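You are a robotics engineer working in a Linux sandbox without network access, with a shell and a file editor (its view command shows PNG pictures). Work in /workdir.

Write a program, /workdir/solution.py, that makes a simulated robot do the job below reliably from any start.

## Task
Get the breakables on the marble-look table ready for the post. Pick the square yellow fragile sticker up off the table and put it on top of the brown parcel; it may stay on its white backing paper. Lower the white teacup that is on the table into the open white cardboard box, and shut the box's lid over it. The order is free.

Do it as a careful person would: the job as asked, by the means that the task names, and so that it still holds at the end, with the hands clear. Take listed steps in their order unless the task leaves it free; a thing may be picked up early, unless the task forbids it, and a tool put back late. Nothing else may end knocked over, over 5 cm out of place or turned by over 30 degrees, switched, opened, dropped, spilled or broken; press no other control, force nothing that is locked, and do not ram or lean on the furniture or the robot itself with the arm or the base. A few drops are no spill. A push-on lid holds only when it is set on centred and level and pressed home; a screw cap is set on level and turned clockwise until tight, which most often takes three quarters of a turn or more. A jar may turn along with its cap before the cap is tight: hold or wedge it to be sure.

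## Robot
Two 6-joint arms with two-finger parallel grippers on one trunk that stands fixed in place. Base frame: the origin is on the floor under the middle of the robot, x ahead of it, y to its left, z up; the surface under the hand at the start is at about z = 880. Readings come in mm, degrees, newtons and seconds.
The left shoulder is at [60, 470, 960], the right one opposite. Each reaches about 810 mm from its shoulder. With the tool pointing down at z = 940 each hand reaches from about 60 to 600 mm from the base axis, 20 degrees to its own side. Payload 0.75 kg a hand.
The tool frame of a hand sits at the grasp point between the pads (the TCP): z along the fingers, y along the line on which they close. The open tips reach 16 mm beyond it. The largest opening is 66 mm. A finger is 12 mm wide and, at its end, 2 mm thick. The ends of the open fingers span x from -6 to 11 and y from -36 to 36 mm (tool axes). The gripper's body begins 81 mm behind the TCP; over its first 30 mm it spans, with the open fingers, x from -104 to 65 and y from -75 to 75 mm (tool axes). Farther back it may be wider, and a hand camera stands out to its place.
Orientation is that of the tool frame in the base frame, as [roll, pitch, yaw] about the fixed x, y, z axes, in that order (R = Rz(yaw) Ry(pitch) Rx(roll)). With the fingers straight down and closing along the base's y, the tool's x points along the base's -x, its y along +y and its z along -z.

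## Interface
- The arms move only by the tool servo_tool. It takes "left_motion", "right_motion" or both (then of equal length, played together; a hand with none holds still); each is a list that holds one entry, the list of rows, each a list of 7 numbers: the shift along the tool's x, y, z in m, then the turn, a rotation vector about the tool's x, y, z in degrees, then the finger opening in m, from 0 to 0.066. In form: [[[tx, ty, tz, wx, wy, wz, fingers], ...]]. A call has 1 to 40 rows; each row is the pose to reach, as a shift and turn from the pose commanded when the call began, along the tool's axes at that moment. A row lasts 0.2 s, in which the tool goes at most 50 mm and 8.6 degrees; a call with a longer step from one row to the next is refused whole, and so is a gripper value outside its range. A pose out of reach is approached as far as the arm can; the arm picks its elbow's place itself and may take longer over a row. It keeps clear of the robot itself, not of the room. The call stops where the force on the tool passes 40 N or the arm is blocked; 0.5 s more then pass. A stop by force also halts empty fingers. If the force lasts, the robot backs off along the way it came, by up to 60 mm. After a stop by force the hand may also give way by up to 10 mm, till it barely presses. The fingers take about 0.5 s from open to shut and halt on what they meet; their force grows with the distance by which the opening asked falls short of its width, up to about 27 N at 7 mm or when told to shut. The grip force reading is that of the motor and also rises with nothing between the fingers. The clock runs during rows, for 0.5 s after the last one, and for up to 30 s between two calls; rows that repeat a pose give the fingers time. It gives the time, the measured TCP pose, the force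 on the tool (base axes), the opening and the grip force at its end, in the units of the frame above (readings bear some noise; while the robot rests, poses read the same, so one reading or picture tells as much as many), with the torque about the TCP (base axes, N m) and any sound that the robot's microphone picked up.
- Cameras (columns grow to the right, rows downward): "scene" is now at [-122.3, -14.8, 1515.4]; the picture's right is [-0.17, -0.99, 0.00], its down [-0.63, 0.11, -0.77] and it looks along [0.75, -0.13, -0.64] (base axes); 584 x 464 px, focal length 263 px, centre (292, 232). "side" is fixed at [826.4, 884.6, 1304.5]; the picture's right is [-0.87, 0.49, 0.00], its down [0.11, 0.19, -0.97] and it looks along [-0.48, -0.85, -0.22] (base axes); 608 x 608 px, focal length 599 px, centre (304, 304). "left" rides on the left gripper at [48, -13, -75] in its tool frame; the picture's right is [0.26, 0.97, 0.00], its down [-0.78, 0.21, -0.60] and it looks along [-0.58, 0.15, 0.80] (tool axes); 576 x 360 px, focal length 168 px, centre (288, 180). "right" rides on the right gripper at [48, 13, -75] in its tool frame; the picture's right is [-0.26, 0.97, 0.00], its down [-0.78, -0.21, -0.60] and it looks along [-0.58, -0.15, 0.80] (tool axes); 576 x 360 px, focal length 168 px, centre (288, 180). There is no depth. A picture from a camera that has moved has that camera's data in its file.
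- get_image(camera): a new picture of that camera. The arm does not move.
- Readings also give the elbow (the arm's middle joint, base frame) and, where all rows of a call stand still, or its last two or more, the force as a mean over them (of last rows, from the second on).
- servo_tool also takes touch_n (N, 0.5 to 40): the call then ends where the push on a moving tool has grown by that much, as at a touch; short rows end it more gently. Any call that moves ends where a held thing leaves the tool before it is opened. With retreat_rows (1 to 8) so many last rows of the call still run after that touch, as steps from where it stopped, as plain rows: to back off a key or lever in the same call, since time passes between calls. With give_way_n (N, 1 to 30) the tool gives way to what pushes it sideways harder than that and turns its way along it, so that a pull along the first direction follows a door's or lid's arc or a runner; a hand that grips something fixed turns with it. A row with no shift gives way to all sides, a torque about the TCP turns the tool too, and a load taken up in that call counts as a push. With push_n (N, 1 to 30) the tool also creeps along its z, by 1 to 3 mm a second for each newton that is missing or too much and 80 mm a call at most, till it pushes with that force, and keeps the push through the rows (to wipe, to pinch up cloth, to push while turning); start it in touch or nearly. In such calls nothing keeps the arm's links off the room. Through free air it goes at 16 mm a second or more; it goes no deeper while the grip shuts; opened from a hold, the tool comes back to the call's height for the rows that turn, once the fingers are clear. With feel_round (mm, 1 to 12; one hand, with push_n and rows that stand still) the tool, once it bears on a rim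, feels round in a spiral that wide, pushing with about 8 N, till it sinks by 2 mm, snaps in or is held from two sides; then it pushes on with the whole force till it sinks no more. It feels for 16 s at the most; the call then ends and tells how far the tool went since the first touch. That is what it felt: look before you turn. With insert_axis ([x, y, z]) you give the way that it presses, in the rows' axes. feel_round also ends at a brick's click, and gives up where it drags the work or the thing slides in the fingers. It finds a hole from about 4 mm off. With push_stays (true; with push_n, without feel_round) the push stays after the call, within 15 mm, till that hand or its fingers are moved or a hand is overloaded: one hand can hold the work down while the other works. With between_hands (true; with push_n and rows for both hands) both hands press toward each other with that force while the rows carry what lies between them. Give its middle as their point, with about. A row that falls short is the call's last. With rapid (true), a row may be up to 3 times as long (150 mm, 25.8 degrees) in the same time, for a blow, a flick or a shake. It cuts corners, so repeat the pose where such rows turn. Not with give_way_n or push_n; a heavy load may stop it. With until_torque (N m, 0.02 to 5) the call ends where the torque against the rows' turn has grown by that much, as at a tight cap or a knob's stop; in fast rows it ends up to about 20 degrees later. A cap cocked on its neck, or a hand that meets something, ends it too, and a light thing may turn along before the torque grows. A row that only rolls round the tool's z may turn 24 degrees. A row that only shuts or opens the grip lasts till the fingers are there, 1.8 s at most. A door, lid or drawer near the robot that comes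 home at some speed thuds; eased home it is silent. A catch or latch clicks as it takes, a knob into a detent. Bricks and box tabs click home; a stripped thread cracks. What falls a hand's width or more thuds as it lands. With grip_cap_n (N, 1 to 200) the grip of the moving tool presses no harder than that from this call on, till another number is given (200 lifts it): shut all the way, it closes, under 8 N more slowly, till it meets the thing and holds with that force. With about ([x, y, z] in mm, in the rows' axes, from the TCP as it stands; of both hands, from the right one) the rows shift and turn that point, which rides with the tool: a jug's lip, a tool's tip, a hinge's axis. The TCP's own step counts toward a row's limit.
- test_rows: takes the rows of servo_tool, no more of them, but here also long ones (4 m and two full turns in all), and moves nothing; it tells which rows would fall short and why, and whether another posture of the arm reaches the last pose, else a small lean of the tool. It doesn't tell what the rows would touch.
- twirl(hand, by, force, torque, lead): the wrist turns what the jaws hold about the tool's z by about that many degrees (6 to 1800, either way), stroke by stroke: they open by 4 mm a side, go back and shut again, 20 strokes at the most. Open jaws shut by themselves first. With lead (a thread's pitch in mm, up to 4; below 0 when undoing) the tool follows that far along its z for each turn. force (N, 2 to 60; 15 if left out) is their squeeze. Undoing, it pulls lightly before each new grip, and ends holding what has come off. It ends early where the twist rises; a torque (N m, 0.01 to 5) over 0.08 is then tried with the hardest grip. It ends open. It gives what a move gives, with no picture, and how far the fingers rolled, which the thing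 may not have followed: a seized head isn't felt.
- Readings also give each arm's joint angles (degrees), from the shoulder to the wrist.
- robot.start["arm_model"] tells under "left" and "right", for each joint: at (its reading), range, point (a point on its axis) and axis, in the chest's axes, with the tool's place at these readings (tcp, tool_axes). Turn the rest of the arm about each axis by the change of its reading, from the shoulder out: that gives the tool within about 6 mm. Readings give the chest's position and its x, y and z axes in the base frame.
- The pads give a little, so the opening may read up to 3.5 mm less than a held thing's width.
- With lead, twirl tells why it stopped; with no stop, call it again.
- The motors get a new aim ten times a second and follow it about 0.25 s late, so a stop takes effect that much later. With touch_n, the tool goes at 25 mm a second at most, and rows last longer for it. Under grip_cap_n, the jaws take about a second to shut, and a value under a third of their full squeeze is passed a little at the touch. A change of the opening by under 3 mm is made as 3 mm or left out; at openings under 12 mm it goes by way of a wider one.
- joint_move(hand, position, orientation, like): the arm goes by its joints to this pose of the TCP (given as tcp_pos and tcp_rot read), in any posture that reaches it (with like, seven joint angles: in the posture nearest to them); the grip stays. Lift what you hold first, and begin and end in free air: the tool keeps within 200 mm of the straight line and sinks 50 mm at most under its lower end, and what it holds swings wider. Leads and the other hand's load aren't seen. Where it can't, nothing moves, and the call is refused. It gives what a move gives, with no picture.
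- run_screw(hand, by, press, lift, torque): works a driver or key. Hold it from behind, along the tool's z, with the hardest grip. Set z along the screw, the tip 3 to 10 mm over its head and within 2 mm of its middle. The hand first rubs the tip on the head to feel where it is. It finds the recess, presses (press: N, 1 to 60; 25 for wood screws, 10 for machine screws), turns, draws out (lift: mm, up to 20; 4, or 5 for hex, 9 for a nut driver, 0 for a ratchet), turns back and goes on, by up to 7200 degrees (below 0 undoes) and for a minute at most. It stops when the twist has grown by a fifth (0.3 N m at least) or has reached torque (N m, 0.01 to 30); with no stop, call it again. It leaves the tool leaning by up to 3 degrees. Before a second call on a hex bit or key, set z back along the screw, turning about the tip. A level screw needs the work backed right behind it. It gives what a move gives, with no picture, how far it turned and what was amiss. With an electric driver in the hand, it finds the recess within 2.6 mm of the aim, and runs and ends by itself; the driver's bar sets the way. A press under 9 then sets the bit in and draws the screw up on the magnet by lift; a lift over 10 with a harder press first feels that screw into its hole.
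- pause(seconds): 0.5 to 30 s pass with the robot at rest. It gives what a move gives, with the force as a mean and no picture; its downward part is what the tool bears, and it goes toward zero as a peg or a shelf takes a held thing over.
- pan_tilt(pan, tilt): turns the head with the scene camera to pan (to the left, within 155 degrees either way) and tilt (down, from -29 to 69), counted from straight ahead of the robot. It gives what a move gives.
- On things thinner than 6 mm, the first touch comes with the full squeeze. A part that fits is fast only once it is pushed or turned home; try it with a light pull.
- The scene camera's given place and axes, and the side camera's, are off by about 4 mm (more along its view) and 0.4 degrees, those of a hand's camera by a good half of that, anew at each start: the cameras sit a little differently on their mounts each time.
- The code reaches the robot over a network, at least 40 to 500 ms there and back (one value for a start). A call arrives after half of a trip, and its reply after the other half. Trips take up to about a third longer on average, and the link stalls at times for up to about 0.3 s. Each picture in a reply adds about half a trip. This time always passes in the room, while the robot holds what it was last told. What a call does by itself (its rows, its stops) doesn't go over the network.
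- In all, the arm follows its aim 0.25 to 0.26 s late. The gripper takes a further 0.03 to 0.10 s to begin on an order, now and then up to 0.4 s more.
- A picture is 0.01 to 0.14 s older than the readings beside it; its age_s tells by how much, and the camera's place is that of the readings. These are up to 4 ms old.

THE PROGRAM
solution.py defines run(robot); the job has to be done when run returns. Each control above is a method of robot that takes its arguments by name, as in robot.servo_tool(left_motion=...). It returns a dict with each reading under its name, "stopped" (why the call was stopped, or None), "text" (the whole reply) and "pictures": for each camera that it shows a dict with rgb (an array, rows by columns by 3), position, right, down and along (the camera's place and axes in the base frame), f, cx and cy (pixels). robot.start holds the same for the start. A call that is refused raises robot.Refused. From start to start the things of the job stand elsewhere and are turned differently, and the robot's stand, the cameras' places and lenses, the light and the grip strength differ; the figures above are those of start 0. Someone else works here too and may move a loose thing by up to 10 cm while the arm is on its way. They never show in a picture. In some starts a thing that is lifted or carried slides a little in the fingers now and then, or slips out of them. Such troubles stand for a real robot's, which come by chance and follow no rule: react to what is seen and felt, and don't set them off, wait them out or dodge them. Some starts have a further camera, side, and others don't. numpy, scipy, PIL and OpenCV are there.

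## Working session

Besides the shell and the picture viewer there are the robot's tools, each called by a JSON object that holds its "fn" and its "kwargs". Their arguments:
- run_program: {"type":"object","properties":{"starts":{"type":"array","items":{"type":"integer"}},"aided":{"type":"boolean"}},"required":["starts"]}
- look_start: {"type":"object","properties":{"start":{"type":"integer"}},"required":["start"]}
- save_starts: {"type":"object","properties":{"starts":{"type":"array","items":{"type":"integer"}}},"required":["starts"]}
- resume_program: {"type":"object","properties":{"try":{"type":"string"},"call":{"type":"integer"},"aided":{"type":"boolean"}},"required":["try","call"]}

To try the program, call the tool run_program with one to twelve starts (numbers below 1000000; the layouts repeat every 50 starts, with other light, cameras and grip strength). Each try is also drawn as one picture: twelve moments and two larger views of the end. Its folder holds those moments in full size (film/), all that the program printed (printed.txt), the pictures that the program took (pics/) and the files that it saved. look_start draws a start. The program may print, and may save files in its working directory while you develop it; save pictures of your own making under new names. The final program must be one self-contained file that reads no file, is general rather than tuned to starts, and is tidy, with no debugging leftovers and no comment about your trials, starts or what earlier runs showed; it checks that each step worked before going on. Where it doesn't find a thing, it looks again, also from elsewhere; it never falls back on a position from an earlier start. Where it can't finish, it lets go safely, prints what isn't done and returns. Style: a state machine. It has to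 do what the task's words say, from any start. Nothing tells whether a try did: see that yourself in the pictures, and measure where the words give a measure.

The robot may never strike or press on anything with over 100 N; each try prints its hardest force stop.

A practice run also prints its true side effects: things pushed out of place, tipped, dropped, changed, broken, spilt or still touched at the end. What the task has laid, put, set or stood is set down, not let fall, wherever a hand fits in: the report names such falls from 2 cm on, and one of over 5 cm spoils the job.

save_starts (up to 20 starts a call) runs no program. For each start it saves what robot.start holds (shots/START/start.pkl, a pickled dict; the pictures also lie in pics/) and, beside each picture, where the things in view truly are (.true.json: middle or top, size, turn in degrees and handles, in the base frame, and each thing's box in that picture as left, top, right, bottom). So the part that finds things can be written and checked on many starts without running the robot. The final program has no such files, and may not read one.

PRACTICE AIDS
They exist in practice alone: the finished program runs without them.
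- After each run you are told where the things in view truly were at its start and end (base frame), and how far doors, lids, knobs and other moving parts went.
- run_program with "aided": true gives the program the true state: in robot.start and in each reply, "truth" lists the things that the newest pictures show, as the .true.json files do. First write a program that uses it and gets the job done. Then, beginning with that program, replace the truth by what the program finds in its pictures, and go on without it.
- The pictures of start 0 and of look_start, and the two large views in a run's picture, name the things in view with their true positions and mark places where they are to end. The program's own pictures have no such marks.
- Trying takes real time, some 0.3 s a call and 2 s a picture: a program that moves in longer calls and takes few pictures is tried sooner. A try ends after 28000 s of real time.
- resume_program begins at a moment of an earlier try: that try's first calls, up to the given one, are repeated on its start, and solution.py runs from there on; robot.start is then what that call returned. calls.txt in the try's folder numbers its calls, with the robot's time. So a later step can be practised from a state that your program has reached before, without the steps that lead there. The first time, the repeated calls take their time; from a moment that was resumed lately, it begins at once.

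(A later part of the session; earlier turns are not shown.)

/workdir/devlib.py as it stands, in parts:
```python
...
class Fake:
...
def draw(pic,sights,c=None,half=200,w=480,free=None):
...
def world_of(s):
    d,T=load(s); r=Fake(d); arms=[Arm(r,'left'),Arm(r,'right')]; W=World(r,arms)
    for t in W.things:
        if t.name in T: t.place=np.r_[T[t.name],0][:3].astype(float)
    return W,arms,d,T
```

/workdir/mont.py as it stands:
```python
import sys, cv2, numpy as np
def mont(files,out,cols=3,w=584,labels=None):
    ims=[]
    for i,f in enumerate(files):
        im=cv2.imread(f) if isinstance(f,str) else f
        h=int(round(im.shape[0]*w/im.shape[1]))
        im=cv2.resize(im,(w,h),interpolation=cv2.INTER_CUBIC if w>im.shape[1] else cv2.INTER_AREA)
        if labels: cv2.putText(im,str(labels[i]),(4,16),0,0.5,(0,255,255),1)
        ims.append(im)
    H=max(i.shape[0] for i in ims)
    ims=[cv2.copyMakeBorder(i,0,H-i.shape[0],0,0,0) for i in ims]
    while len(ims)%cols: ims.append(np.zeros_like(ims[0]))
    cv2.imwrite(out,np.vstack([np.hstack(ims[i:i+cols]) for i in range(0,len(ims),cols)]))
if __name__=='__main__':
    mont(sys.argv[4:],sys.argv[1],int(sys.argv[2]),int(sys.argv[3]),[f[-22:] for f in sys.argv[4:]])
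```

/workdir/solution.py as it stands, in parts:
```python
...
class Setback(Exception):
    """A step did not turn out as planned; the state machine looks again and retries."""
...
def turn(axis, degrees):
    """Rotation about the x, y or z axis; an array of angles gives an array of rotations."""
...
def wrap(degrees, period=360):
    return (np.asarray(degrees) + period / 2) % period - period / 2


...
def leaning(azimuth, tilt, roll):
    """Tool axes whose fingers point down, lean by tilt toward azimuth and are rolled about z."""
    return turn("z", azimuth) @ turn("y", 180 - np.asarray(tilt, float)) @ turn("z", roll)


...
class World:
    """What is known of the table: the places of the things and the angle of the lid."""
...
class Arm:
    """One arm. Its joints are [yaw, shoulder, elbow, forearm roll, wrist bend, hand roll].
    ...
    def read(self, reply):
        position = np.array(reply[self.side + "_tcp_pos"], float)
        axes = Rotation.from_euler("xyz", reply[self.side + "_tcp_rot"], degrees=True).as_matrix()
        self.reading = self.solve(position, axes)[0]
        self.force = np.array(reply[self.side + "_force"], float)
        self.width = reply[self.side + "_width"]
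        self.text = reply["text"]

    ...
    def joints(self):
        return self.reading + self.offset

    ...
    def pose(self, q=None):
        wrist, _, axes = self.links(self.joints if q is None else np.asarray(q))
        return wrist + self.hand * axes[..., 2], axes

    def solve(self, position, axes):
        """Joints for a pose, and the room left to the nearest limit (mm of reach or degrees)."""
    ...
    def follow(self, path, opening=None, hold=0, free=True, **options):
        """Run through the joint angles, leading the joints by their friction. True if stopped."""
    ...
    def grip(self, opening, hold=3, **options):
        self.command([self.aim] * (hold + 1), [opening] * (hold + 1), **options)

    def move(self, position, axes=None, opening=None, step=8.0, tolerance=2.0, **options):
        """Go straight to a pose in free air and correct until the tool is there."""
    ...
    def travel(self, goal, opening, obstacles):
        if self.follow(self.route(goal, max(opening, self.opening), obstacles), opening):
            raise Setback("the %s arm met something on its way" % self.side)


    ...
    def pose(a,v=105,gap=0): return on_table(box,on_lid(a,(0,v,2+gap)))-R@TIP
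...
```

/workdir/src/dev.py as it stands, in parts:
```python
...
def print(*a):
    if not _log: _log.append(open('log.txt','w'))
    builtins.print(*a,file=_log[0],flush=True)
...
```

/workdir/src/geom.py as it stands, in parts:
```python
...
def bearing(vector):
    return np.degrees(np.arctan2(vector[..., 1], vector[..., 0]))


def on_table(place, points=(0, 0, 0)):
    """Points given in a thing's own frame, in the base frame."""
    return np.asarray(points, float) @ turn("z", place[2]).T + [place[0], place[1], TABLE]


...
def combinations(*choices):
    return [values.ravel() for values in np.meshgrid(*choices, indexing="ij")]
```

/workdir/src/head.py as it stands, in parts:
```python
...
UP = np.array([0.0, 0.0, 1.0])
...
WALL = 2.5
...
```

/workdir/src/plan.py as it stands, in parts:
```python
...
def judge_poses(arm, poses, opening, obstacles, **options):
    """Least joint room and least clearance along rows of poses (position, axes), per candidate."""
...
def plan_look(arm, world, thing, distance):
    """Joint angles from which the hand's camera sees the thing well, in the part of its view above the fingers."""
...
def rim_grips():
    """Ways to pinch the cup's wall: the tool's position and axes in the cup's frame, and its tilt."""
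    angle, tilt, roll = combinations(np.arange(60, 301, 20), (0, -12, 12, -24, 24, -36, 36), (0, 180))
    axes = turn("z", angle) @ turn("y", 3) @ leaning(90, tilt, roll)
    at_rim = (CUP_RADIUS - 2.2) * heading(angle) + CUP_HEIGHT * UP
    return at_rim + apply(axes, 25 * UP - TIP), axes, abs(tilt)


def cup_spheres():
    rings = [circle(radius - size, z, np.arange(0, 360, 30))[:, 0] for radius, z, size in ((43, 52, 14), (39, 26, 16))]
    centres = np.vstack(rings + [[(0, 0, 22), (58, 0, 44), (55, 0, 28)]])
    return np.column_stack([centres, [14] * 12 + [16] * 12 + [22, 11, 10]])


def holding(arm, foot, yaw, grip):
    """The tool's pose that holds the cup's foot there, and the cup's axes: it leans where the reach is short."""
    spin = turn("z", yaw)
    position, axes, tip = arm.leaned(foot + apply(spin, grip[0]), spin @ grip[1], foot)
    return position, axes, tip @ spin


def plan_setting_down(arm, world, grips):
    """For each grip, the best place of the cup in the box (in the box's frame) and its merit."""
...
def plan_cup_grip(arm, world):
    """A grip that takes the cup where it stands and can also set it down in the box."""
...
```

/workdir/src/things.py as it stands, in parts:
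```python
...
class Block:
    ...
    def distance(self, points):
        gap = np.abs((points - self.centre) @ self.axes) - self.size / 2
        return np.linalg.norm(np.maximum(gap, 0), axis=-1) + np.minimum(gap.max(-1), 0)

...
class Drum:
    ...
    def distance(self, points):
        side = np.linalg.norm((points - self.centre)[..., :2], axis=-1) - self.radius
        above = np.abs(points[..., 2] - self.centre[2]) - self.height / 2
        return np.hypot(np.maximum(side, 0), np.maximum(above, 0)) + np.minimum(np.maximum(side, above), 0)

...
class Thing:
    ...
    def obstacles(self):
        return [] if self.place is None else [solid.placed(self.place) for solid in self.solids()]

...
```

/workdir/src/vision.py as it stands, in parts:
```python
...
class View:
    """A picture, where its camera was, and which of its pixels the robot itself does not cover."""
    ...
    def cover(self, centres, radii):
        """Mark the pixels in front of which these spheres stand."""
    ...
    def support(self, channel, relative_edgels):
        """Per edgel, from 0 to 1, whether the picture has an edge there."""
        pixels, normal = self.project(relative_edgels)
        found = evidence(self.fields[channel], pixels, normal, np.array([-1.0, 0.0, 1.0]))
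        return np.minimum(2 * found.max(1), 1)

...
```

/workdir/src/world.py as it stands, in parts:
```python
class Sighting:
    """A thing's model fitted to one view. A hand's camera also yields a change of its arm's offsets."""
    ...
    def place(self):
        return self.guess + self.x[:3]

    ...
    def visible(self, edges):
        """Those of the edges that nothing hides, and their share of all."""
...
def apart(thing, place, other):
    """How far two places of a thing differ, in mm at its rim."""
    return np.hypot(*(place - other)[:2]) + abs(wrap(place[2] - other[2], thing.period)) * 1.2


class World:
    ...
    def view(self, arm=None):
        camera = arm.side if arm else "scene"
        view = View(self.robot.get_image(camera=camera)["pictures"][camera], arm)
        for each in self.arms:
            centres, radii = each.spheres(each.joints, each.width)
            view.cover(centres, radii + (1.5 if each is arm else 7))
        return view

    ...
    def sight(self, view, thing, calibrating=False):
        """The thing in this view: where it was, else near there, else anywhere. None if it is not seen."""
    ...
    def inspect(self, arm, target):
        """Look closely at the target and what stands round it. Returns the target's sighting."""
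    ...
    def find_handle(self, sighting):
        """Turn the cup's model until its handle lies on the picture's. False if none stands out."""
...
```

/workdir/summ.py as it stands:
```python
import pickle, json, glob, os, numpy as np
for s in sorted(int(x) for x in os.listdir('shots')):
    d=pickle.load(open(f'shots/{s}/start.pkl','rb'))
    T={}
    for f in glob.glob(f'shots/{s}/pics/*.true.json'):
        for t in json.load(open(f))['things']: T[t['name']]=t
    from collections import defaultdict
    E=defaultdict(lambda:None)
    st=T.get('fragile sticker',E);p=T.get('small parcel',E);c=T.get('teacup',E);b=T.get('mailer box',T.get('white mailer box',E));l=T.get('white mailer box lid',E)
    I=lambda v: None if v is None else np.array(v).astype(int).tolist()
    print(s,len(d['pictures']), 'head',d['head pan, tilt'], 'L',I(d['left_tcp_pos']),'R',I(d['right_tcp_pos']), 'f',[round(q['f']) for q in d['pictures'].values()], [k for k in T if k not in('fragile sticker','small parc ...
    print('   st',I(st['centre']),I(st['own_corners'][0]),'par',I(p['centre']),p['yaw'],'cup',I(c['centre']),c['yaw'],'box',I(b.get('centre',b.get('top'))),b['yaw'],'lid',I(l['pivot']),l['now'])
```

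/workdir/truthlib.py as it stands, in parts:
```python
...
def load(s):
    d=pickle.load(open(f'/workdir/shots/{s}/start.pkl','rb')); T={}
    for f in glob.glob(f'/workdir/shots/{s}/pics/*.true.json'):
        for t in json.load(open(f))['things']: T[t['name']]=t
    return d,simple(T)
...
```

View /workdir/start0/pics/000_scene.png

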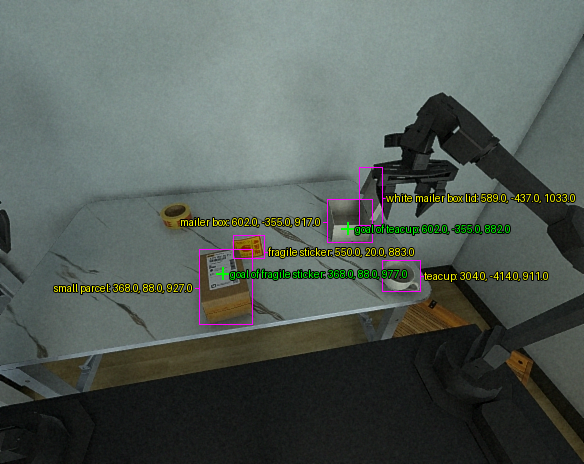

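```bash
cd /workdir; cat e5.py; echo ------; cat e7.py; echo -----; cat lay.py; python3 summ.py | head -60
```

```text
def run(robot):
    rng=np.random.default_rng(1); out=[]
    for h,s in(('left',-1),('right',1)):
        A=Arm(robot,h)
        for r,z,tilt in((300,1150,0),(480,1150,10),(620,1150,45)):
            p=SH[h]+r*np.array([np.cos(s*.3),np.sin(s*.3),0]); p[2]=z
            R=frame(s*17,tilt,30); q0=ik(h,p,R); q=q0.copy(); A.go(p,R)
            out.append((h,r,ik(h,A.cp,A.cR),ik(h,A.p,A.R)))
            for i in range(14):
                sc=[4,4,2,1,1,.5,.5][i%7]; q=(q0 if i%7==0 else q)+rng.choice([-1,1],6)*sc*rng.uniform(.6,1,6)
                A.go(*fk(h,q),step=(8 if i<7 else 20),hold=i%2); out.append((h,r,ik(h,A.cp,A.cR),ik(h,A.p,A.R)))
        A.go(np.array(robot.start[h+'_tcp_pos']),frame(0,0,0))
    pickle.dump(out,open('fr.pkl','wb'))
------
def run(robot):
    A=Arm(robot,'right'); W=true_world(robot.start); box=W.places['box']
    az=box[2]-90
    R=leaning(az,35,0)
    def pose(a,v=105,gap=0): return on_table(box,on_lid(a,(0,v,2+gap)))-R@TIP
    def arc(a,b):
        n=int(abs(a-b)/3)+1
        q,room=A.solve(np.array([pose(x) for x in np.linspace(a,b,n+1)[1:]]),np.array([R]*n)); print('room',room.min()); return q
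    def look():
        d=robot.get_image(camera='side'); brief(d)
    q,room=A.solve(pose(125),R); print(q,room,A.clearance(q,0,W.obstacles()))
    A.travel(q,0,W.obstacles()); look()
    at=125
    for a in (80,105,45,75,20,50,8,35):
        A.follow(arc(at,a),free=False); at=a; print('at',a); look()
    A.follow(arc(at,8),free=False)
    for a in (4,0,-4,-8,-12):
        A.follow(arc(a+4,a),free=False); print('at',a); look()
    A.follow(arc(-12,40),free=False); look()
-----
from truthlib import *; import cv2; from mont import mont
ims=[]
for s in range(40):
    d,T=load(s); im=np.full((210,300,3),255,np.uint8); k=0.25
    P=lambda p:(int(150-p[1]*k),int(205-p[0]*k))
    def rect(c,a,x0,x1,y0,y1,col):
        a=np.radians(a);R=np.array([[np.cos(a),-np.sin(a)],[np.sin(a),np.cos(a)]])
        cv2.polylines(im,[np.array([P(c[:2]+R@q) for q in [(x0,y0),(x1,y0),(x1,y1),(x0,y1)]])],True,col,1)
    p=T['parcel'];rect(p,p[2],-59,59,-89,89,(0,80,160))
    b=T['box'];rect(b,b[2],-80,80,-65,65,(0,0,0));rect(b,b[2],-80,80,65,99,(255,0,0))
    t=T['sticker'];rect(t,t[2]+45,-50,50,-50,50,(0,0,255))
    c=T['cup'];cv2.circle(im,P(c),11,(0,150,0));rect(c,c[2],43,69,-4,4,(0,150,0))
    for y in(470,-470):cv2.circle(im,P((60,y)),8,(0,0,0),-1)
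    cv2.putText(im,str(s),(140,200),0,.5,(0,0,0));cv2.rectangle(im,(0,0),(299,209),(200,200,200))
    ims.append(im)
mont(ims,'tmp/a.png',6,300)
0 4 head [-9.9, 40.0] L [300, 470, 1192] R [270, -319, 1196] f [263, 168, 168, 599] []
   st [550, 20, 883] [598, 71, 884] par [368, 88, 927] -82.0 cup [304, -414, 911] -144.0 box [602, -355, 917] 171.0 lid [592, -419, 956] 105.0
1 4 head [-4.9, 45.1] L [301, 470, 1191] R [286, -208, 1195] f [302, 168, 168, 744] ['roll of warning tape', 'white backing paper']
   st [500, 20, 883] [548, 71, 884] par [367, 208, 927] 2.0 cup [310, -310, 911] 109.0 box [340, -107, 917] 136.0 lid [295, -154, 956] 105.0
2 4 head [-6.4, 53.2] L [300, 470, 1193] R [281, -408, 1197] f [236, 168, 168, 835] []
   st [500, -30, 883] [548, 21, 884] par [446, -169, 927] -73.0 cup [267, -344, 911] 32.0 box [573, -469, 917] 5.0 lid [567, -404, 956] 105.0
3 4 head [2.8, 47.2] L [301, 470, 1190] R [295, -195, 1195] f [300, 168, 168, 623] []
   st [550, 170, 883] [598, 221, 884] par [390, 202, 927] 96.0 cup [339, -209, 911] 74.0 box [517, -284, 917] -70.0 lid [578, -262, 956] 105.0
4 4 head [-6.5, 46.3] L [301, 469, 1193] R [274, -316, 1196] f [234, 168, 168, 691] []
   st [550, 20, 883] [598, 71, 884] par [389, 98, 927] -159.0 cup [307, -373, 911] 170.0 box [542, -324, 917] 134.0 lid [495, -369, 956] 105.0
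5 4 head [12.6, 46.7] L [300, 189, 1195] R [300, -469, 1158] f [261, 168, 168, 835] ['white backing paper']
   st [500, 220, 883] [548, 271, 884] par [305, 327, 927] -137.0 cup [268, -207, 911] -68.0 box [409, -24, 917] -114.0 lid [468, -50, 956] 105.0
6 4 head [-15.1, 35.3] L [300, 470, 1158] R [297, -294, 1222] f [283, 168, 168, 835] []
   st [550, 20, 883] [598, 71, 884] par [408, -30, 927] -159.0 cup [368, -424, 911] -178.0 box [636, -252, 882] 22.0 lid [612, -192, 956] 105.0
7 4 head [-0.3, 42.9] L [300, 470, 1192] R [294, -195, 1195] f [298, 168, 168, 763] []
   st [500, 70, 883] [548, 121, 884] par [450, 275, 927] 85.0 cup [301, -147, 911] -175.0 box [504, -251, 917] 165.0 lid [487, -314, 956] 105.0
8 4 head [-13.4, 44.3] L [300, 470, 1194] R [286, -208, 1196] f [218, 168, 168, 743] ['white backing paper']
   st [500, 20, 883] [548, 71, 884] par [295, 150, 927] 179.0 cup [362, -330, 911] -162.0 box [547, -227, 917] 135.0 lid [501, -273, 956] 105.0
9 4 head [-7.1, 40.1] L [300, 469, 1193] R [270, -229, 1195] f [287, 168, 168, 644] ['white backing paper']
   st [500, -30, 883] [548, 21, 884] par [424, 135, 927] -125.0 cup [282, -360, 911] 69.0 box [504, -232, 917] -26.0 lid [532, -173, 956] 105.0
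10 4 head [-13.2, 46.2] L [300, 469, 1192] R [277, -220, 1195] f [302, 168, 168, 835] []
   st [500, 20, 883] [548, 71, 884] par [335, 83, 927] 171.0 cup [287, -407, 911] 46.0 box [458, -191, 917] -86.0 lid [523, -187, 956] 105.0
11 4 head [-18.0, 49.8] L [300, 469, 1191] R [264, -235, 1196] f [224, 168, 168, 539] []
   st [500, 20, 883] [548, 71, 884] par [303, 19, 927] 92.0 cup [303, -369, 911] -144.0 box [609, -332, 882] -64.0 lid [667, -303, 956] 105.0
12 4 head [4.7, 49.4] L [300, 470, 1158] R [300, -470, 1158] f [300, 168, 168, 763] []
   st [500, 120, 883] [548, 171, 884] par [392, 313, 927] -110.0 cup [273, -261, 911] 75.0 box None None lid [458, -78, 956] 105.0
13 4 head [-10.7, 45.0] L [300, 470, 1193] R [297, -193, 1195] f [219, 168, 168, 835] ['roll of warning tape']
   st [500, 70, 883] [548, 121, 884] par [283, 135, 927] 73.0 cup [269, -296, 911] 88.0 box [392, -85, 917] 22.0 lid [368, -25, 956] 105.0
14 4 head [-15.4, 39.6] L [300, 469, 1193] R [277, -313, 1196] f [230, 168, 168, 683] []
   st [500, -30, 883] [548, 21, 884] par [319, -136, 927] 105.0 cup [323, -375, 911] 169.0 box [547, -484, 917] 3.0 lid [543, -419, 956] 105.0
15 4 head [5.2, 40.9] L [300, 470, 1157] R [300, -469, 1158] f [286, 168, 168, 595] ['white backing paper']
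   st [500, 220, 883] [548, 271, 884] par [341, 202, 927] -40.0 cup [263, -233, 911] 81.0 box None None lid [494, -101, 956] 105.0
16 4 head [-10.7, 47.4] L [300, 470, 1193] R [303, -288, 1195] f [221, 168, 168, 835] []
   st [500, -30, 883] [548, 21, 884] par [294, -62, 927] 121.0 cup [402, -527, 911] -82.0 box [499, -266, 917] -10.0 lid [510, -202, 956] 105.0
17 4 head [-13.2, 37.6] L [300, 470, 1191] R [296, -295, 1196] f [223, 168, 168, 622] []
   st [550, 70, 883] [598, 121, 884] par [329, 28, 927] -144.0 cup [350, -337, 911] 152.0 box [594, -332, 917] -11.0 lid [606, -268, 956] 105.0
18 4 head [-10.7, 45.5] L [300, 469, 1193] R [269, -366, 1196] f [266, 168, 168, 746] []
   st [550, 20, 883] [598, 71, 884] par [326, 14, 927] 11.0 cup [291, -425, 911] 178.0 box [558, -444, 917] 29.0 lid [527, -387, 956] 105.0
19 4 head [-0.9, 47.7] L [300, 470, 1158] R [300, -470, 1158] f [295, 168, 168, 521] []
   st [500, 120, 883] [548, 171, 884] par [306, 161, 927] 31.0 cup [252, -241, 911] 148.0 box [451, -124, 882] -10.0 lid [463, -60, 956] 105.0
20 4 head [-15.1, 48.8] L [300, 470, 1193] R [252, -334, 1197] f [254, 168, 168, 636] []
   st [550, 70, 883] [598, 121, 884] par [404, -76, 927] 108.0 cup [364, -289, 911] 34.0 box [558, -368, 917] -145.0 lid [595, -421, 956] 105.0
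21 4 head [6.2, 52.5] L [301, 469, 1193] R [294, -198, 1196] f [230, 168, 168, 835] []
   st [500, 120, 883] [548, 171, 884] par [275, 102, 927] -86.0 cup [386, -272, 911] 175.0 box [400, -106, 917] -11.0 lid [412, -42, 956] 105.0
22 4 head [-13.9, 45.7] L [300, 469, 1192] R [272, -227, 1195] f [304, 168, 168, 835] []
   st [500, 20, 883] [548, 71, 884] par [348, -39, 927] -11.0 cup [255, -298, 911] 62.0 box [555, -244, 917] 1.0 lid [554, -179, 956] 105.0
23 4 head [-21.7, 49.6] L [300, 470, 1194] R [287, -413, 1197] f [231, 168, 168, 644] []
   st [550, -30, 883] [598, 21, 884] par [427, -176, 927] -67.0 cup [336, -489, 911] -2.0 box [529, -435, 917] -63.0 lid [587, -406, 956] 105.0
24 4 head [19.2, 45.2] L [286, 208, 1195] R [300, -469, 1157] f [252, 168, 168, 680] ['white backing paper']
   st [500, 220, 883] [548, 271, 884] par [324, 371, 927] 18.0 cup [346, -175, 911] 87.0 box [449, 39, 917] 92.0 lid [384, 37, 956] 105.0
25 4 head [-2.9, 51.0] L [301, 469, 1196] R [255, -137, 1194] f [296, 168, 168, 746] []
   st [500, 120, 883] [548, 171, 884] par [284, 103, 927] 36.0 cup [345, -328, 911] 169.0 box [536, -107, 917] 78.0 lid [472, -93, 956] 105.0
26 4 head [2.5, 47.5] L [300, 469, 1193] R [255, -138, 1195] f [304, 168, 168, 835] []
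   st [500, 70, 883] [548, 121, 884] par [360, 236, 927] -10.0 cup [349, -146, 911] 85.0 box [503, -178, 917] 63.0 lid [445, -149, 956] 105.0
27 4 head [-13.3, 40.7] L [300, 470, 1193] R [293, -298, 1196] f [280, 168, 168, 655] []
   st [500, 20, 883] [548, 71, 884] par [332, 27, 927] -88.0 cup [308, -412, 911] 137.0 box [504, -273, 917] -27.0 lid [533, -215, 956] 105.0
28 4 head [-7.3, 37.7] L [300, 470, 1193] R [281, -309, 1197] f [294, 168, 168, 716] []
   st [500, 20, 883] [548, 71, 884] par [332, 178, 927] 179.0 cup [328, -419, 911] -74.0 box [531, -338, 917] -174.0 lid [538, -403, 956] 105.0
29 4 head [20.5, 46.6] L [294, 196, 1196] R [300, -470, 1158] f [256, 168, 168, 835] ['white backing paper']
   st [500, 220, 883] [548, 271, 884] par [299, 170, 927] 81.0 cup [246, -120, 911] 177.0 box [439, -22, 917] 80.0 lid [375, -11, 956] 105.0Exception ignored on flushing sys.stdout:
BrokenPipeError: [Errno 32] Broken pipe
```

```bash
cd /workdir; export OMP_NUM_THREADS=1; python3 lay.py; cat > t13.py <<'E'
from devlib import *
for s in (12,8,15,24):
    W,(L,R),d,T=world_of(s); print(s,T['box'],T['cup'], 'dist',np.hypot(*(T['box'][:2]-R.shoulder[:2])), 'L',np.hypot(*(T['box'][:2]-L.shoulder[:2])))
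    gp,ga,tilt=rim_grips(); box=W.box; sph=cup_spheres(); obs=W.obstacles(W.cup)
    spots=np.column_stack(combinations((0,-9,9,-18,18),(0,-5,-9),np.arange(0,360,15)))
    g,sp=combinations(np.arange(len(gp)),np.arange(len(spots)))
    res=[]
    for height in (0,52,105):
        foot=on_table(box.place,spots[sp]*[1,1,0]+(WALL+height)*UP)
        p,a,ca=holding(R,foot,box.place[2]+spots[sp,2],(gp[g],ga[g]))
        lean=np.degrees(np.arccos(np.clip(ca[:,2,2],-1,1)))
        room,hg=judge_poses(R,[(p,a)],CUP_RELEASE,obs)
        c=foot[:,None]+sph[:,:3]@np.swapaxes(ca,1,2)
        cg=np.min([(o.distance(c)-sph[:,3]).min(1) for o in box.obstacles()],axis=0)
        res.append((lean,hg,cg))
    res=np.array(res); ok=(res[0,0]<15)&(res[1,0]<25)&(res[2,0]<35)
    m=np.where(ok,res[:,1:].min((0,1)),-99)
    for i in np.argsort(-m)[:5]: print('  ',m[i].round(1),'phi',bearing(gp[g[i]]).round(),'tilt',tilt[g[i]],spots[sp[i]],res[:,:,i].round().tolist())
E
python3 t13.py
```

```text
12 [513.6 -44.4 121.2] [ 269.6 -273.6   75. ] dist 622.1833598775081 L 685.8100976901412
   2.6 phi 88.0 tilt 24 [  0  -9 120] [[0.0, 4.0, 10.0], [3.0, 15.0, 13.0], [7.0, 3.0, 25.0]]
   2.6 phi 148.0 tilt 24 [ 0 -9 60] [[0.0, 4.0, 10.0], [3.0, 15.0, 13.0], [7.0, 3.0, 25.0]]
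   2.6 phi -152.0 tilt 24 [ 0 -9  0] [[0.0, 4.0, 9.0], [3.0, 15.0, 14.0], [7.0, 3.0, 44.0]]
   2.5 phi 88.0 tilt 24 [  9  -9 120] [[0.0, 3.0, 10.0], [3.0, 15.0, 13.0], [8.0, 2.0, 24.0]]
   2.5 phi 148.0 tilt 24 [ 9 -9 60] [[0.0, 3.0, 10.0], [3.0, 15.0, 13.0], [8.0, 2.0, 25.0]]
8 [ 547. -227.  135.] [ 374.4 -326.  -162. ] dist 544.1696518550074 L 850.2238587572099
   15.5 phi -64.0 tilt 0 [-18  -5  45] [[0.0, 18.0, 15.0], [1.0, 32.0, 19.0], [7.0, 20.0, 30.0]]
   15.5 phi -66.0 tilt 12 [-18  -5  45] [[0.0, 19.0, 15.0], [0.0, 22.0, 20.0], [0.0, 20.0, 35.0]]
   15.2 phi -64.0 tilt 0 [-9 -5 45] [[0.0, 15.0, 15.0], [1.0, 32.0, 19.0], [6.0, 21.0, 31.0]]
   15.0 phi -144.0 tilt 0 [ -9  -5 135] [[0.0, 15.0, 15.0], [0.0, 30.0, 20.0], [4.0, 15.0, 29.0]]
   14.6 phi -166.0 tilt 12 [ -9  -5 135] [[0.0, 15.0, 15.0], [0.0, 19.0, 20.0], [0.0, 30.0, 31.0]]
15 [ 557.6 -114.6   77.9] [ 261.  -245.8   81. ] dist 611.3001997894307 L 767.6981105262086
   12.2 phi 66.0 tilt 12 [  9  -5 150] [[1.0, 13.0, 15.0], [4.0, 14.0, 20.0], [9.0, 12.0, 37.0]]
   11.6 phi 166.0 tilt 12 [ 9 -9 45] [[1.0, 12.0, 12.0], [4.0, 17.0, 17.0], [9.0, 12.0, 34.0]]
   11.3 phi -96.0 tilt 0 [ 18  -5 315] [[12.0, 12.0, 12.0], [16.0, 11.0, 23.0], [20.0, 12.0, 35.0]]
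   11.2 phi 84.0 tilt 0 [ 18  -9 135] [[12.0, 11.0, 14.0], [16.0, 14.0, 14.0], [21.0, 13.0, 27.0]]
   10.8 phi 64.0 tilt 0 [ 18  -9 150] [[11.0, 11.0, 18.0], [15.0, 14.0, 20.0], [20.0, 12.0, 38.0]]
24 [449.   38.9  91.7] [ 345.3 -188.    87. ] dist 640.6288112108779 L 580.6728186687833
   9.4 phi 86.0 tilt 12 [  9   0 150] [[9.0, 10.0, 14.0], [13.0, 13.0, 19.0], [18.0, 9.0, 28.0]]
   9.4 phi -94.0 tilt 12 [  9   0 330] [[9.0, 10.0, 13.0], [13.0, 13.0, 20.0], [18.0, 9.0, 31.0]]
   9.4 phi -154.0 tilt 12 [ 9  0 30] [[9.0, 10.0, 13.0], [13.0, 13.0, 19.0], [18.0, 9.0, 31.0]]
   7.9 phi 66.0 tilt 12 [  9   0 165] [[8.0, 8.0, 15.0], [12.0, 12.0, 16.0], [17.0, 8.0, 33.0]]
   7.8 phi -74.0 tilt 12 [  9   0 315] [[10.0, 9.0, 15.0], [14.0, 11.0, 21.0], [19.0, 8.0, 31.0]]
```

View /workdir/tmp/a.png

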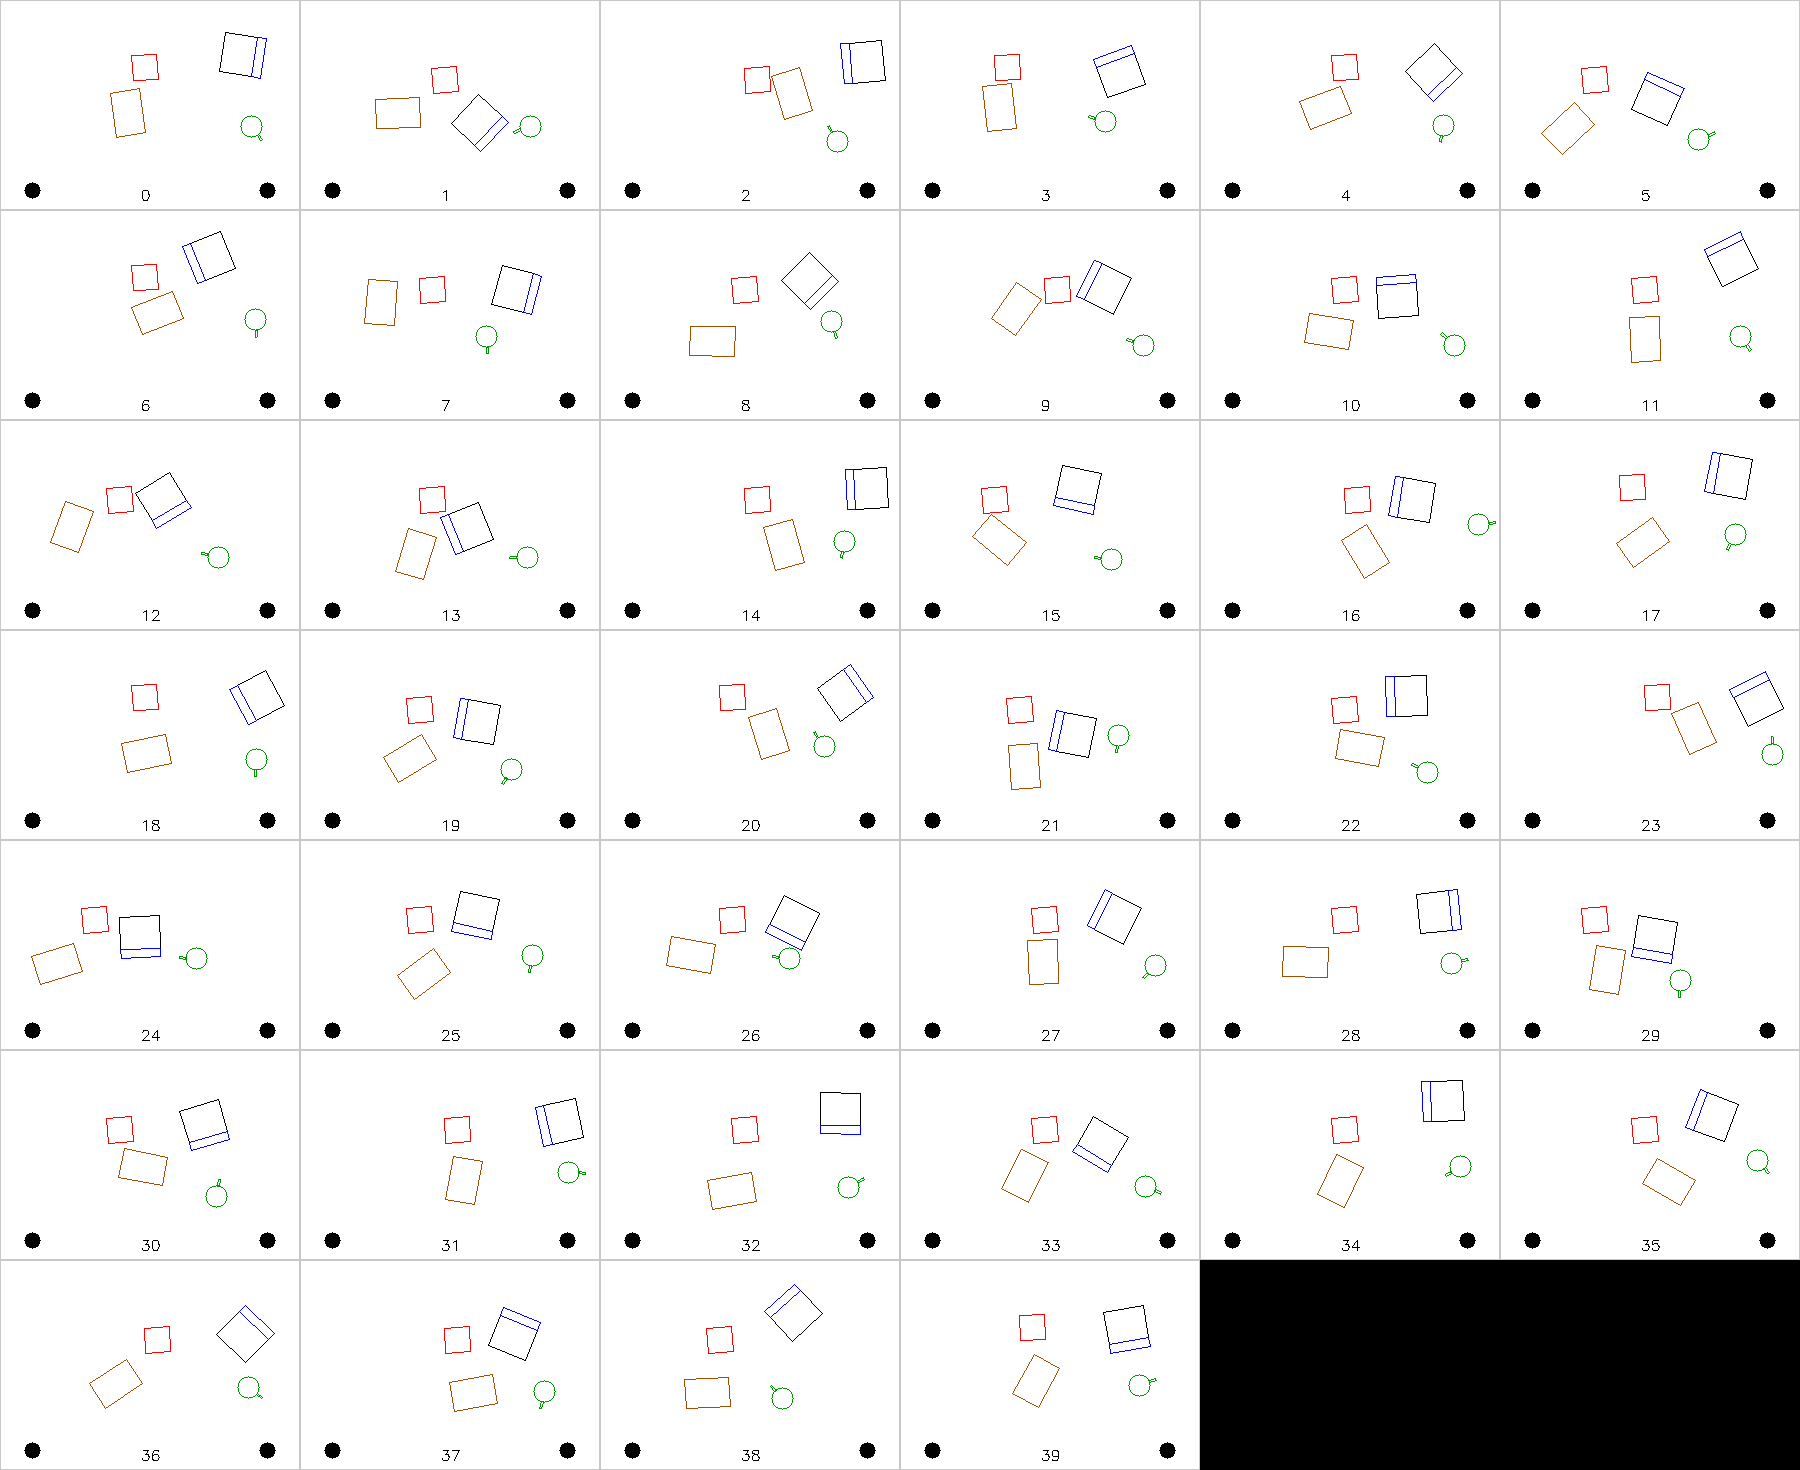

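```bash
cd /workdir; cat > src/job.py <<'E'
# ---------------------------------------------------------------- the job

class Job:
    """The state machine: each state is a method that returns the next state."""

    def __init__(self, robot):
        self.robot = robot
        self.left, self.right = self.arms = Arm(robot, "left"), Arm(robot, "right")
        self.world = World(robot, self.arms)
        self.arm = self.right
        self.grip = None

    def run(self):
        state = self.survey
        while state:
            print("state:", state.__name__)
            try:
                state = state()
            except Setback as trouble:
                print("setback:", trouble)
                state = None

    def park(self, arm):
        goal = arm.solve(arm.shoulder + [220, 0, 240], leaning(0, 0, 0))[0]
        if abs(goal - arm.joints).max() > 8:
            arm.travel(goal, 66, self.world.obstacles())

    def look_at(self, thing, distance):
        self.arm.travel(plan_look(self.arm, self.world, thing, distance), 66, self.world.obstacles())
        return self.world.inspect(self.arm, thing)

    def survey(self):
        for arm in self.arms:
            self.park(arm)
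        self.world.survey()
        return self.find_cup

    def find_cup(self):
        world = self.world
        self.look_at(world.box, 230)
        if not world.find_handle(self.look_at(world.cup, 190)):
            raise Setback("the cup's handle is not seen")
        return self.take_cup

    def take_cup(self):
        arm, world, cup = self.arm, self.world, self.world.cup
        self.grip = plan_cup_grip(arm, world)[:2]

        def pinch(height):
            return on_table(cup.place, self.grip[0] + height * UP), turn("z", cup.place[2]) @ self.grip[1]

        arm.travel(arm.solve(*pinch(CUP_HOVER))[0], CUP_OPENING, world.obstacles())
        expected = cup.place.copy()
        world.inspect(arm, cup)
        if apart(cup, expected, cup.place) > 20:
            raise Setback("the cup has been moved")
        arm.move(*pinch(36), tolerance=4)
        arm.move(*pinch(8), tolerance=4, step=5, touch_n=12)
        arm.move(*pinch(0), tolerance=4, step=3)
        spy()
        arm.grip(0)
        spy()
        spheres = cup_spheres()
        arm.load = np.column_stack([(spheres[:, :3] - self.grip[0]) @ self.grip[1], spheres[:, 3]])
        world.held = cup
        arm.move(*pinch(30), tolerance=10, step=5)
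        spy()
        return self.lower_cup

    def lower_cup(self):
        arm, world, box = self.arm, self.world, self.world.box
        (spot,), merit = plan_setting_down(arm, world, [part[None] for part in self.grip])

        def over(height):
            foot = on_table(box.place, spot * [1, 1, 0] + (WALL + height) * UP)
            return holding(arm, foot, box.place[2] + spot[2], self.grip)[:2]

        def way(start, end):
            return np.array([arm.solve(*over(height))[0] for height in np.linspace(start, end, int(abs(start - end) / 5) + 2)[1:]])

        arm.travel(arm.solve(*over(CUP_CARRY))[0], 0, world.obstacles())
        spy()
        world.inspect(arm, box)
        arm.move(*over(CUP_CARRY - 10), tolerance=4)
        if arm.follow(way(CUP_CARRY - 10, 22), touch_n=10):
            print("early touch")
        spy()
        for height in (15, 10, 5, 0, -5, -10, -15, -20):
            arm.follow([arm.solve(*over(height))[0]], free=False, hold=2)
            spy(True)
        arm.grip(CUP_RELEASE)
        spy()
        arm.load, world.held = np.zeros((0, 4)), None
        arm.follow(way(0, CUP_CARRY))
        spy()
        self.look_at(box, 230)
        return None


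def run(robot):
    Job(robot).run()
E
cat > src/dev.py <<'E'

# ---- dev helpers
import builtins, pickle, time
np.set_printoptions(precision=1, suppress=True, linewidth=200)
_log=[]; _D={}
def print(*a):
    if not _log: _log.append(open('log.txt','w'))
    builtins.print(*a,file=_log[0],flush=True)
    if str(a[0]).startswith(('setback','not done','all done')): builtins.print(*a)
_cmd=Arm.command
def _command(self,aims,openings,**o):
    s=_cmd(self,aims,openings,**o); L=self.text.split('\n')
    print(f"  [{self.side[0]} {L[0]}] n={len(aims)} p={self.pose()[0]} c={self.pose(self.aim+self.offset)[0]-self.pose()[0]} q={self.joints.round()} F={self.force} w={self.width}",o or '',[l[:150] for l in L if not l.startswith(('t:','left_','right_','chest','head','left joints','right joints'))] or '')
    return s
Arm.command=_command
def simple(T):
    T={t['name']:t for t in T}; o={}
    if 'fragile sticker' in T:
        st=T['fragile sticker']; c=np.array(st['own_corners']); v=c[1]-c[3]
        o['sticker']=np.array([*st['centre'][:2],np.degrees(np.arctan2(v[1],v[0]))])
    if 'small parcel' in T: p=T['small parcel']; o['parcel']=np.array([*p['centre'][:2],p['yaw']])
    if 'teacup' in T:
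        c=T['teacup']; a=np.radians(c['yaw']); o['cup']=np.array([c['centre'][0]-13*np.cos(a),c['centre'][1]-13*np.sin(a),c['yaw']])
    if 'white mailer box lid' in T:
        l=T['white mailer box lid']; ax=l['axis']; yaw=np.degrees(np.arctan2(-ax[1],-ax[0]))
        a=np.radians(yaw); o['box']=np.array([l['pivot'][0]+65*np.sin(a),l['pivot'][1]-65*np.cos(a),yaw])
    if 'roll of warning tape' in T: o['tape']=np.array([*T['roll of warning tape']['centre'][:2],0])
    return o
def brief(d):
    T={t['name']:t for t in d.get('truth',[])}; o=[]
    for n in('teacup','mailer box','fragile sticker','small parcel'):
        if n in T: o.append(f"{n.split()[-1]} {T[n]['centre']} yaw {T[n].get('yaw')} tilt {T[n].get('tilt')} z {T[n].get('foot_top_z')} |")
    if 'white mailer box lid' in T: o.append(f"lid {T['white mailer box lid']['now']}")
    if o: print('   TRUTH',*o)
def spy(light=False):
    r=_D['robot']
    if 'truth' not in r.start: return
    brief(r.get_image(camera='side' if 'side' in r.start['pictures'] else 'scene'))
    if not light: r.get_image(camera=_D['job'].arm.side)
_ji=Job.__init__
def _jinit(self,robot):
    _D['robot']=robot; _D['job']=self; g=robot.get_image
    def gi(**k):
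        d=g(**k); _D['truth']=simple(d.get('truth',[])); _D['last']=d; return d
    try: robot.get_image=gi
    except Exception as e: print('no wrap',e)
    _ji(self,robot); print('eyes',[a.eye-a.stated_eye for a in self.arms])
Job.__init__=_jinit
_si=World.sight
def _sight(self,view,thing,*a,**k):
    t0=time.process_time(); s=_si(self,view,thing,*a,**k); T=_D.get('truth',{}).get(thing.name)
    if s is None: print('   sight',view.holder.side if view.holder else 'scene',thing.name,'NONE',T)
    else: print('   sight',view.holder.side if view.holder else 'scene',thing.name,s.place,'score %.2f share %.2f'%(s.score,s.share),'err',None if T is None else np.r_[(s.place-T)[:2],wrap(s.place[2]-T[2],thing.period)],'chg',s.change,'%.1fs'%(time.process_time()-t0))
    return s
World.sight=_sight
E
cat > build.sh <<'E'
#!/bin/bash
cd /workdir; python3 - "$@" <<'P'
import sys
parts=[open(f'src/{f}.py').read().rstrip('\n') for f in 'head geom things arm vision world plan job'.split()]
s='\n\n\n'.join(parts)+'\n'
for extra in sys.argv[1:]: s+=open('src/dev.py' if extra=='dev' else extra).read()
open('solution.py','w').write(s)
P
python3 -m py_compile solution.py
E
chmod +x build.sh; ./build.sh dev
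```

```text
(no output)
```

{"fn": "run_program", "kwargs": {"starts": [39], "aided": true}}

```text
start 39: the program ran to its end; ended at 21 s after 6 calls; force stops 0; side effects: none; picture: runs/014_start39/film.png
truly, at the start (base frame, mm): fragile sticker middle [550.0, 70.0, 883.0], its own corners [[598.0, 121.0, 884.0], [500.0, 116.0, 895.0], [502.0, 19.0, 884.0], [601.0, 23.0, 893.0]], 100% lying open; small parcel middle [337.0, 55.0, 927.0], turned 61.0 degrees; teacup middle [323.0, -370.0, 911.0], turned -71.0 degrees; white mailer box top [559.0, -305.0, 882.0], turned 100.0 degrees; white mailer box lid middle [477.0, -319.0, 1033.0], turned to 105.0 degrees (shut 0.0, open 115.0); mailer box middle [559.0, -305.0, 917.0], turned 100.0 degrees
truly, at the end (base frame, mm): fragile sticker middle [550.0, 70.0, 883.0], its own corners [[598.0, 121.0, 884.0], [500.0, 116.0, 895.0], [502.0, 19.0, 884.0], [601.0, 23.0, 893.0]], 100% lying open; small parcel middle [337.0, 55.0, 927.0], turned 61.0 degrees; teacup middle [323.0, -370.0, 911.0], turned -71.0 degrees; white mailer box top [559.0, -305.0, 882.0], turned 100.0 degrees; white mailer box lid middle [477.0, -319.0, 1033.0], turned to 105.0 degrees (shut 0.0, open 115.0); mailer box middle [559.0, -305.0, 917.0], turned 100.0 degrees
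truly, parts that move: white mailer box lid turns from 0 (shut) to 115 (open) degrees: 105 at the start, 105 to 105 on the way, 105 at the end
setback: the cup's handle is not seen
```

```bash
cd /workdir; cat runs/014*/log.txt; ls runs/014*/pics; python3 mont.py tmp/a.png 2 800 $(ls runs/014*/pics/*_right.png | tail -2)
```

```text
eyes [array([-2.2,  1.3, -2. ]), array([-2. ,  1.1, -0.6])]
state: survey
  [r t: 3.5] n=14 p=[ 279.5 -468.6 1202.3] c=[-5.3 -1.6  1.4] q=[ -0.  -9.  71.   1. 117.   0.] F=[10.4  0.2 11.3] w=66.0  
   sight scene parcel [334.1  53.5  61.8] score 0.73 share 1.00 err [-2.9 -1.5  0.8] chg 0 0.8s
   sight scene box [ 559.8 -304.2  100.9] score 0.77 share 1.00 err [0.7 0.8 1.2] chg 0 4.4s
   sight scene tape NONE None
   sight scene cup [ 321.4 -360.8    0. ] score 0.83 share 1.00 err [ 2.6 -3.1  0. ] chg 0 0.1s
   sight scene sticker [542.9  70.7 137.4] score 0.85 share 0.79 err [-7.1  0.7  0.1] chg 0 0.4s
state: find_cup
  [r t: 14.1] n=18 p=[ 565.4 -394.2 1083.8] c=[ 0.5 -0.6 -0.9] q=[-3. 39. 40. 30. 95. 13.] F=[ 6.4 -0.4  6.7] w=66.0  
   sight right box [ 552.1 -314.1  101. ] score 0.94 share 0.58 err [-6.9 -9.1  1.3] chg [ 0.1 -0.3 -0.3 -2.4  0.2  0.3] 0.0s
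   sight right cup NONE [ 318.8 -357.7  -71. ]
  [r t: 20.2] n=25 p=[ 356.  -359.6 1057.7] c=[-3.1 -0.9  1.6] q=[20.  3. 89.  0. 88. -3.] F=[13.4  3.6  5.5] w=66.0  
   sight right cup [ 313.7 -371.4    0. ] score 0.94 share 0.97 err [ -5.  -13.7   0. ] chg [ 0.  -0.5  1.8  0.  -1.3  0.2] 0.0s
   sight right box [ 535.4 -330.8  102. ] score 0.61 share 0.74 err [-23.7 -25.9   2.2] chg 0 1.3s
setback: the cup's handle is not seen
000_left.json
000_left.png
000_right.json
000_right.png
000_scene.json
000_scene.png
000_side.json
000_side.png
002_scene.json
002_scene.png
005_right.json
005_right.png
008_right.json
008_right.png
```

View /workdir/tmp/a.png

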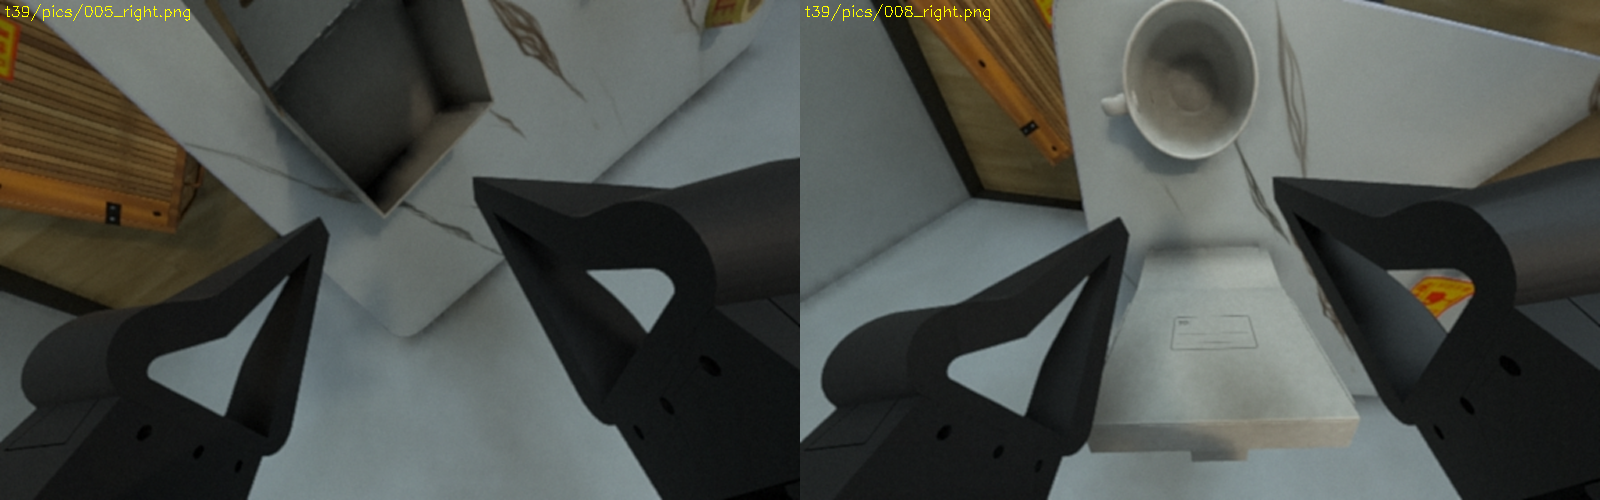

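```bash
cd /workdir; export OMP_NUM_THREADS=1; cat runs/014*/pics/008_right.json | head -c 600; cat >> devlib.py <<'E'

def pic_of(run,name):
    f=glob.glob(f'/workdir/runs/{run}*/pics/{name}*.png')[0]; d=json.load(open(f[:-4]+'.json')); d['rgb']=cv2.imread(f)[...,::-1].copy(); return d
def run_world(run):
    folder=glob.glob(f'/workdir/runs/{run}*')[0]; s=int(folder.split('start')[-1])
    d,T=load(s if glob.glob(f'/workdir/shots/{s}') else s%50)
    for cam in('left','right'): d['pictures'][cam]=pic_of(run,'000_'+cam)
    r=Fake(d); arms=[Arm(r,'left'),Arm(r,'right')]; W=World(r,arms)
    for t in W.things:
        if t.name in T: t.place=np.r_[T[t.name],0][:3].astype(float)
    return W,arms,T
def hand_view(pic,arm,width=66):
    v=View(pic,arm); arm.reading=v.reading; c,r=arm.spheres(arm.joints,width); v.cover(c,r+1.5); return v
E
cat > t14.py <<'E'
from devlib import *
W,(L,R),T=run_world('014'); pic=pic_of('014','008_right'); v=hand_view(pic,R)
s=W.sight(v,W.cup,True); print(s.place,s.score,s.change)
W.cup.place=s.place; R.offset+=s.change
s=Sighting(v,W.cup,W.cup.place,s.others)
sc=[]
for yaw in range(0,360,3):
    s.guess[2]=yaw; e=s.visible(W.cup.handle_edges)[0]; sc.append((yaw,len(e),round(s.support(e),2)))
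print([x for x in sc if x[2]>.2])
s.guess[2]=max(sc,key=lambda x:x[2])[0]
W.cup.edges=W.cup.handle_edges
a=draw(pic,[s],half=90,w=700); 
cv2.imwrite('tmp/a.png',a)
E
python3 t14.py
```

```text
{"position": [304.4, -363.0, 1129.0], "right": [-0.1489, 0.988, 0.0412], "down": [0.8044, 0.0968, 0.586], "along": [0.575, 0.1203, -0.8092], "f": 168.4, "cx": 288.0, "cy": 180.0, "age_s": 0.032}[ 312.9 -356.8  -71. ] 0.946432526075755 [-0.   0.3  0.3  0.3 -0.7 -0. ]
[(45, 30, np.float64(0.34)), (48, 30, np.float64(0.4)), (51, 30, np.float64(0.22)), (54, 30, np.float64(0.25)), (57, 30, np.float64(0.27)), (276, 30, np.float64(0.21)), (279, 30, np.float64(0.33)), (282, 30, np.float64(0.22)), (285, 30, np.float64(0.37)), (288, 30, np.float64(0.39)), (291, 30, np.float64(0.38))]
```

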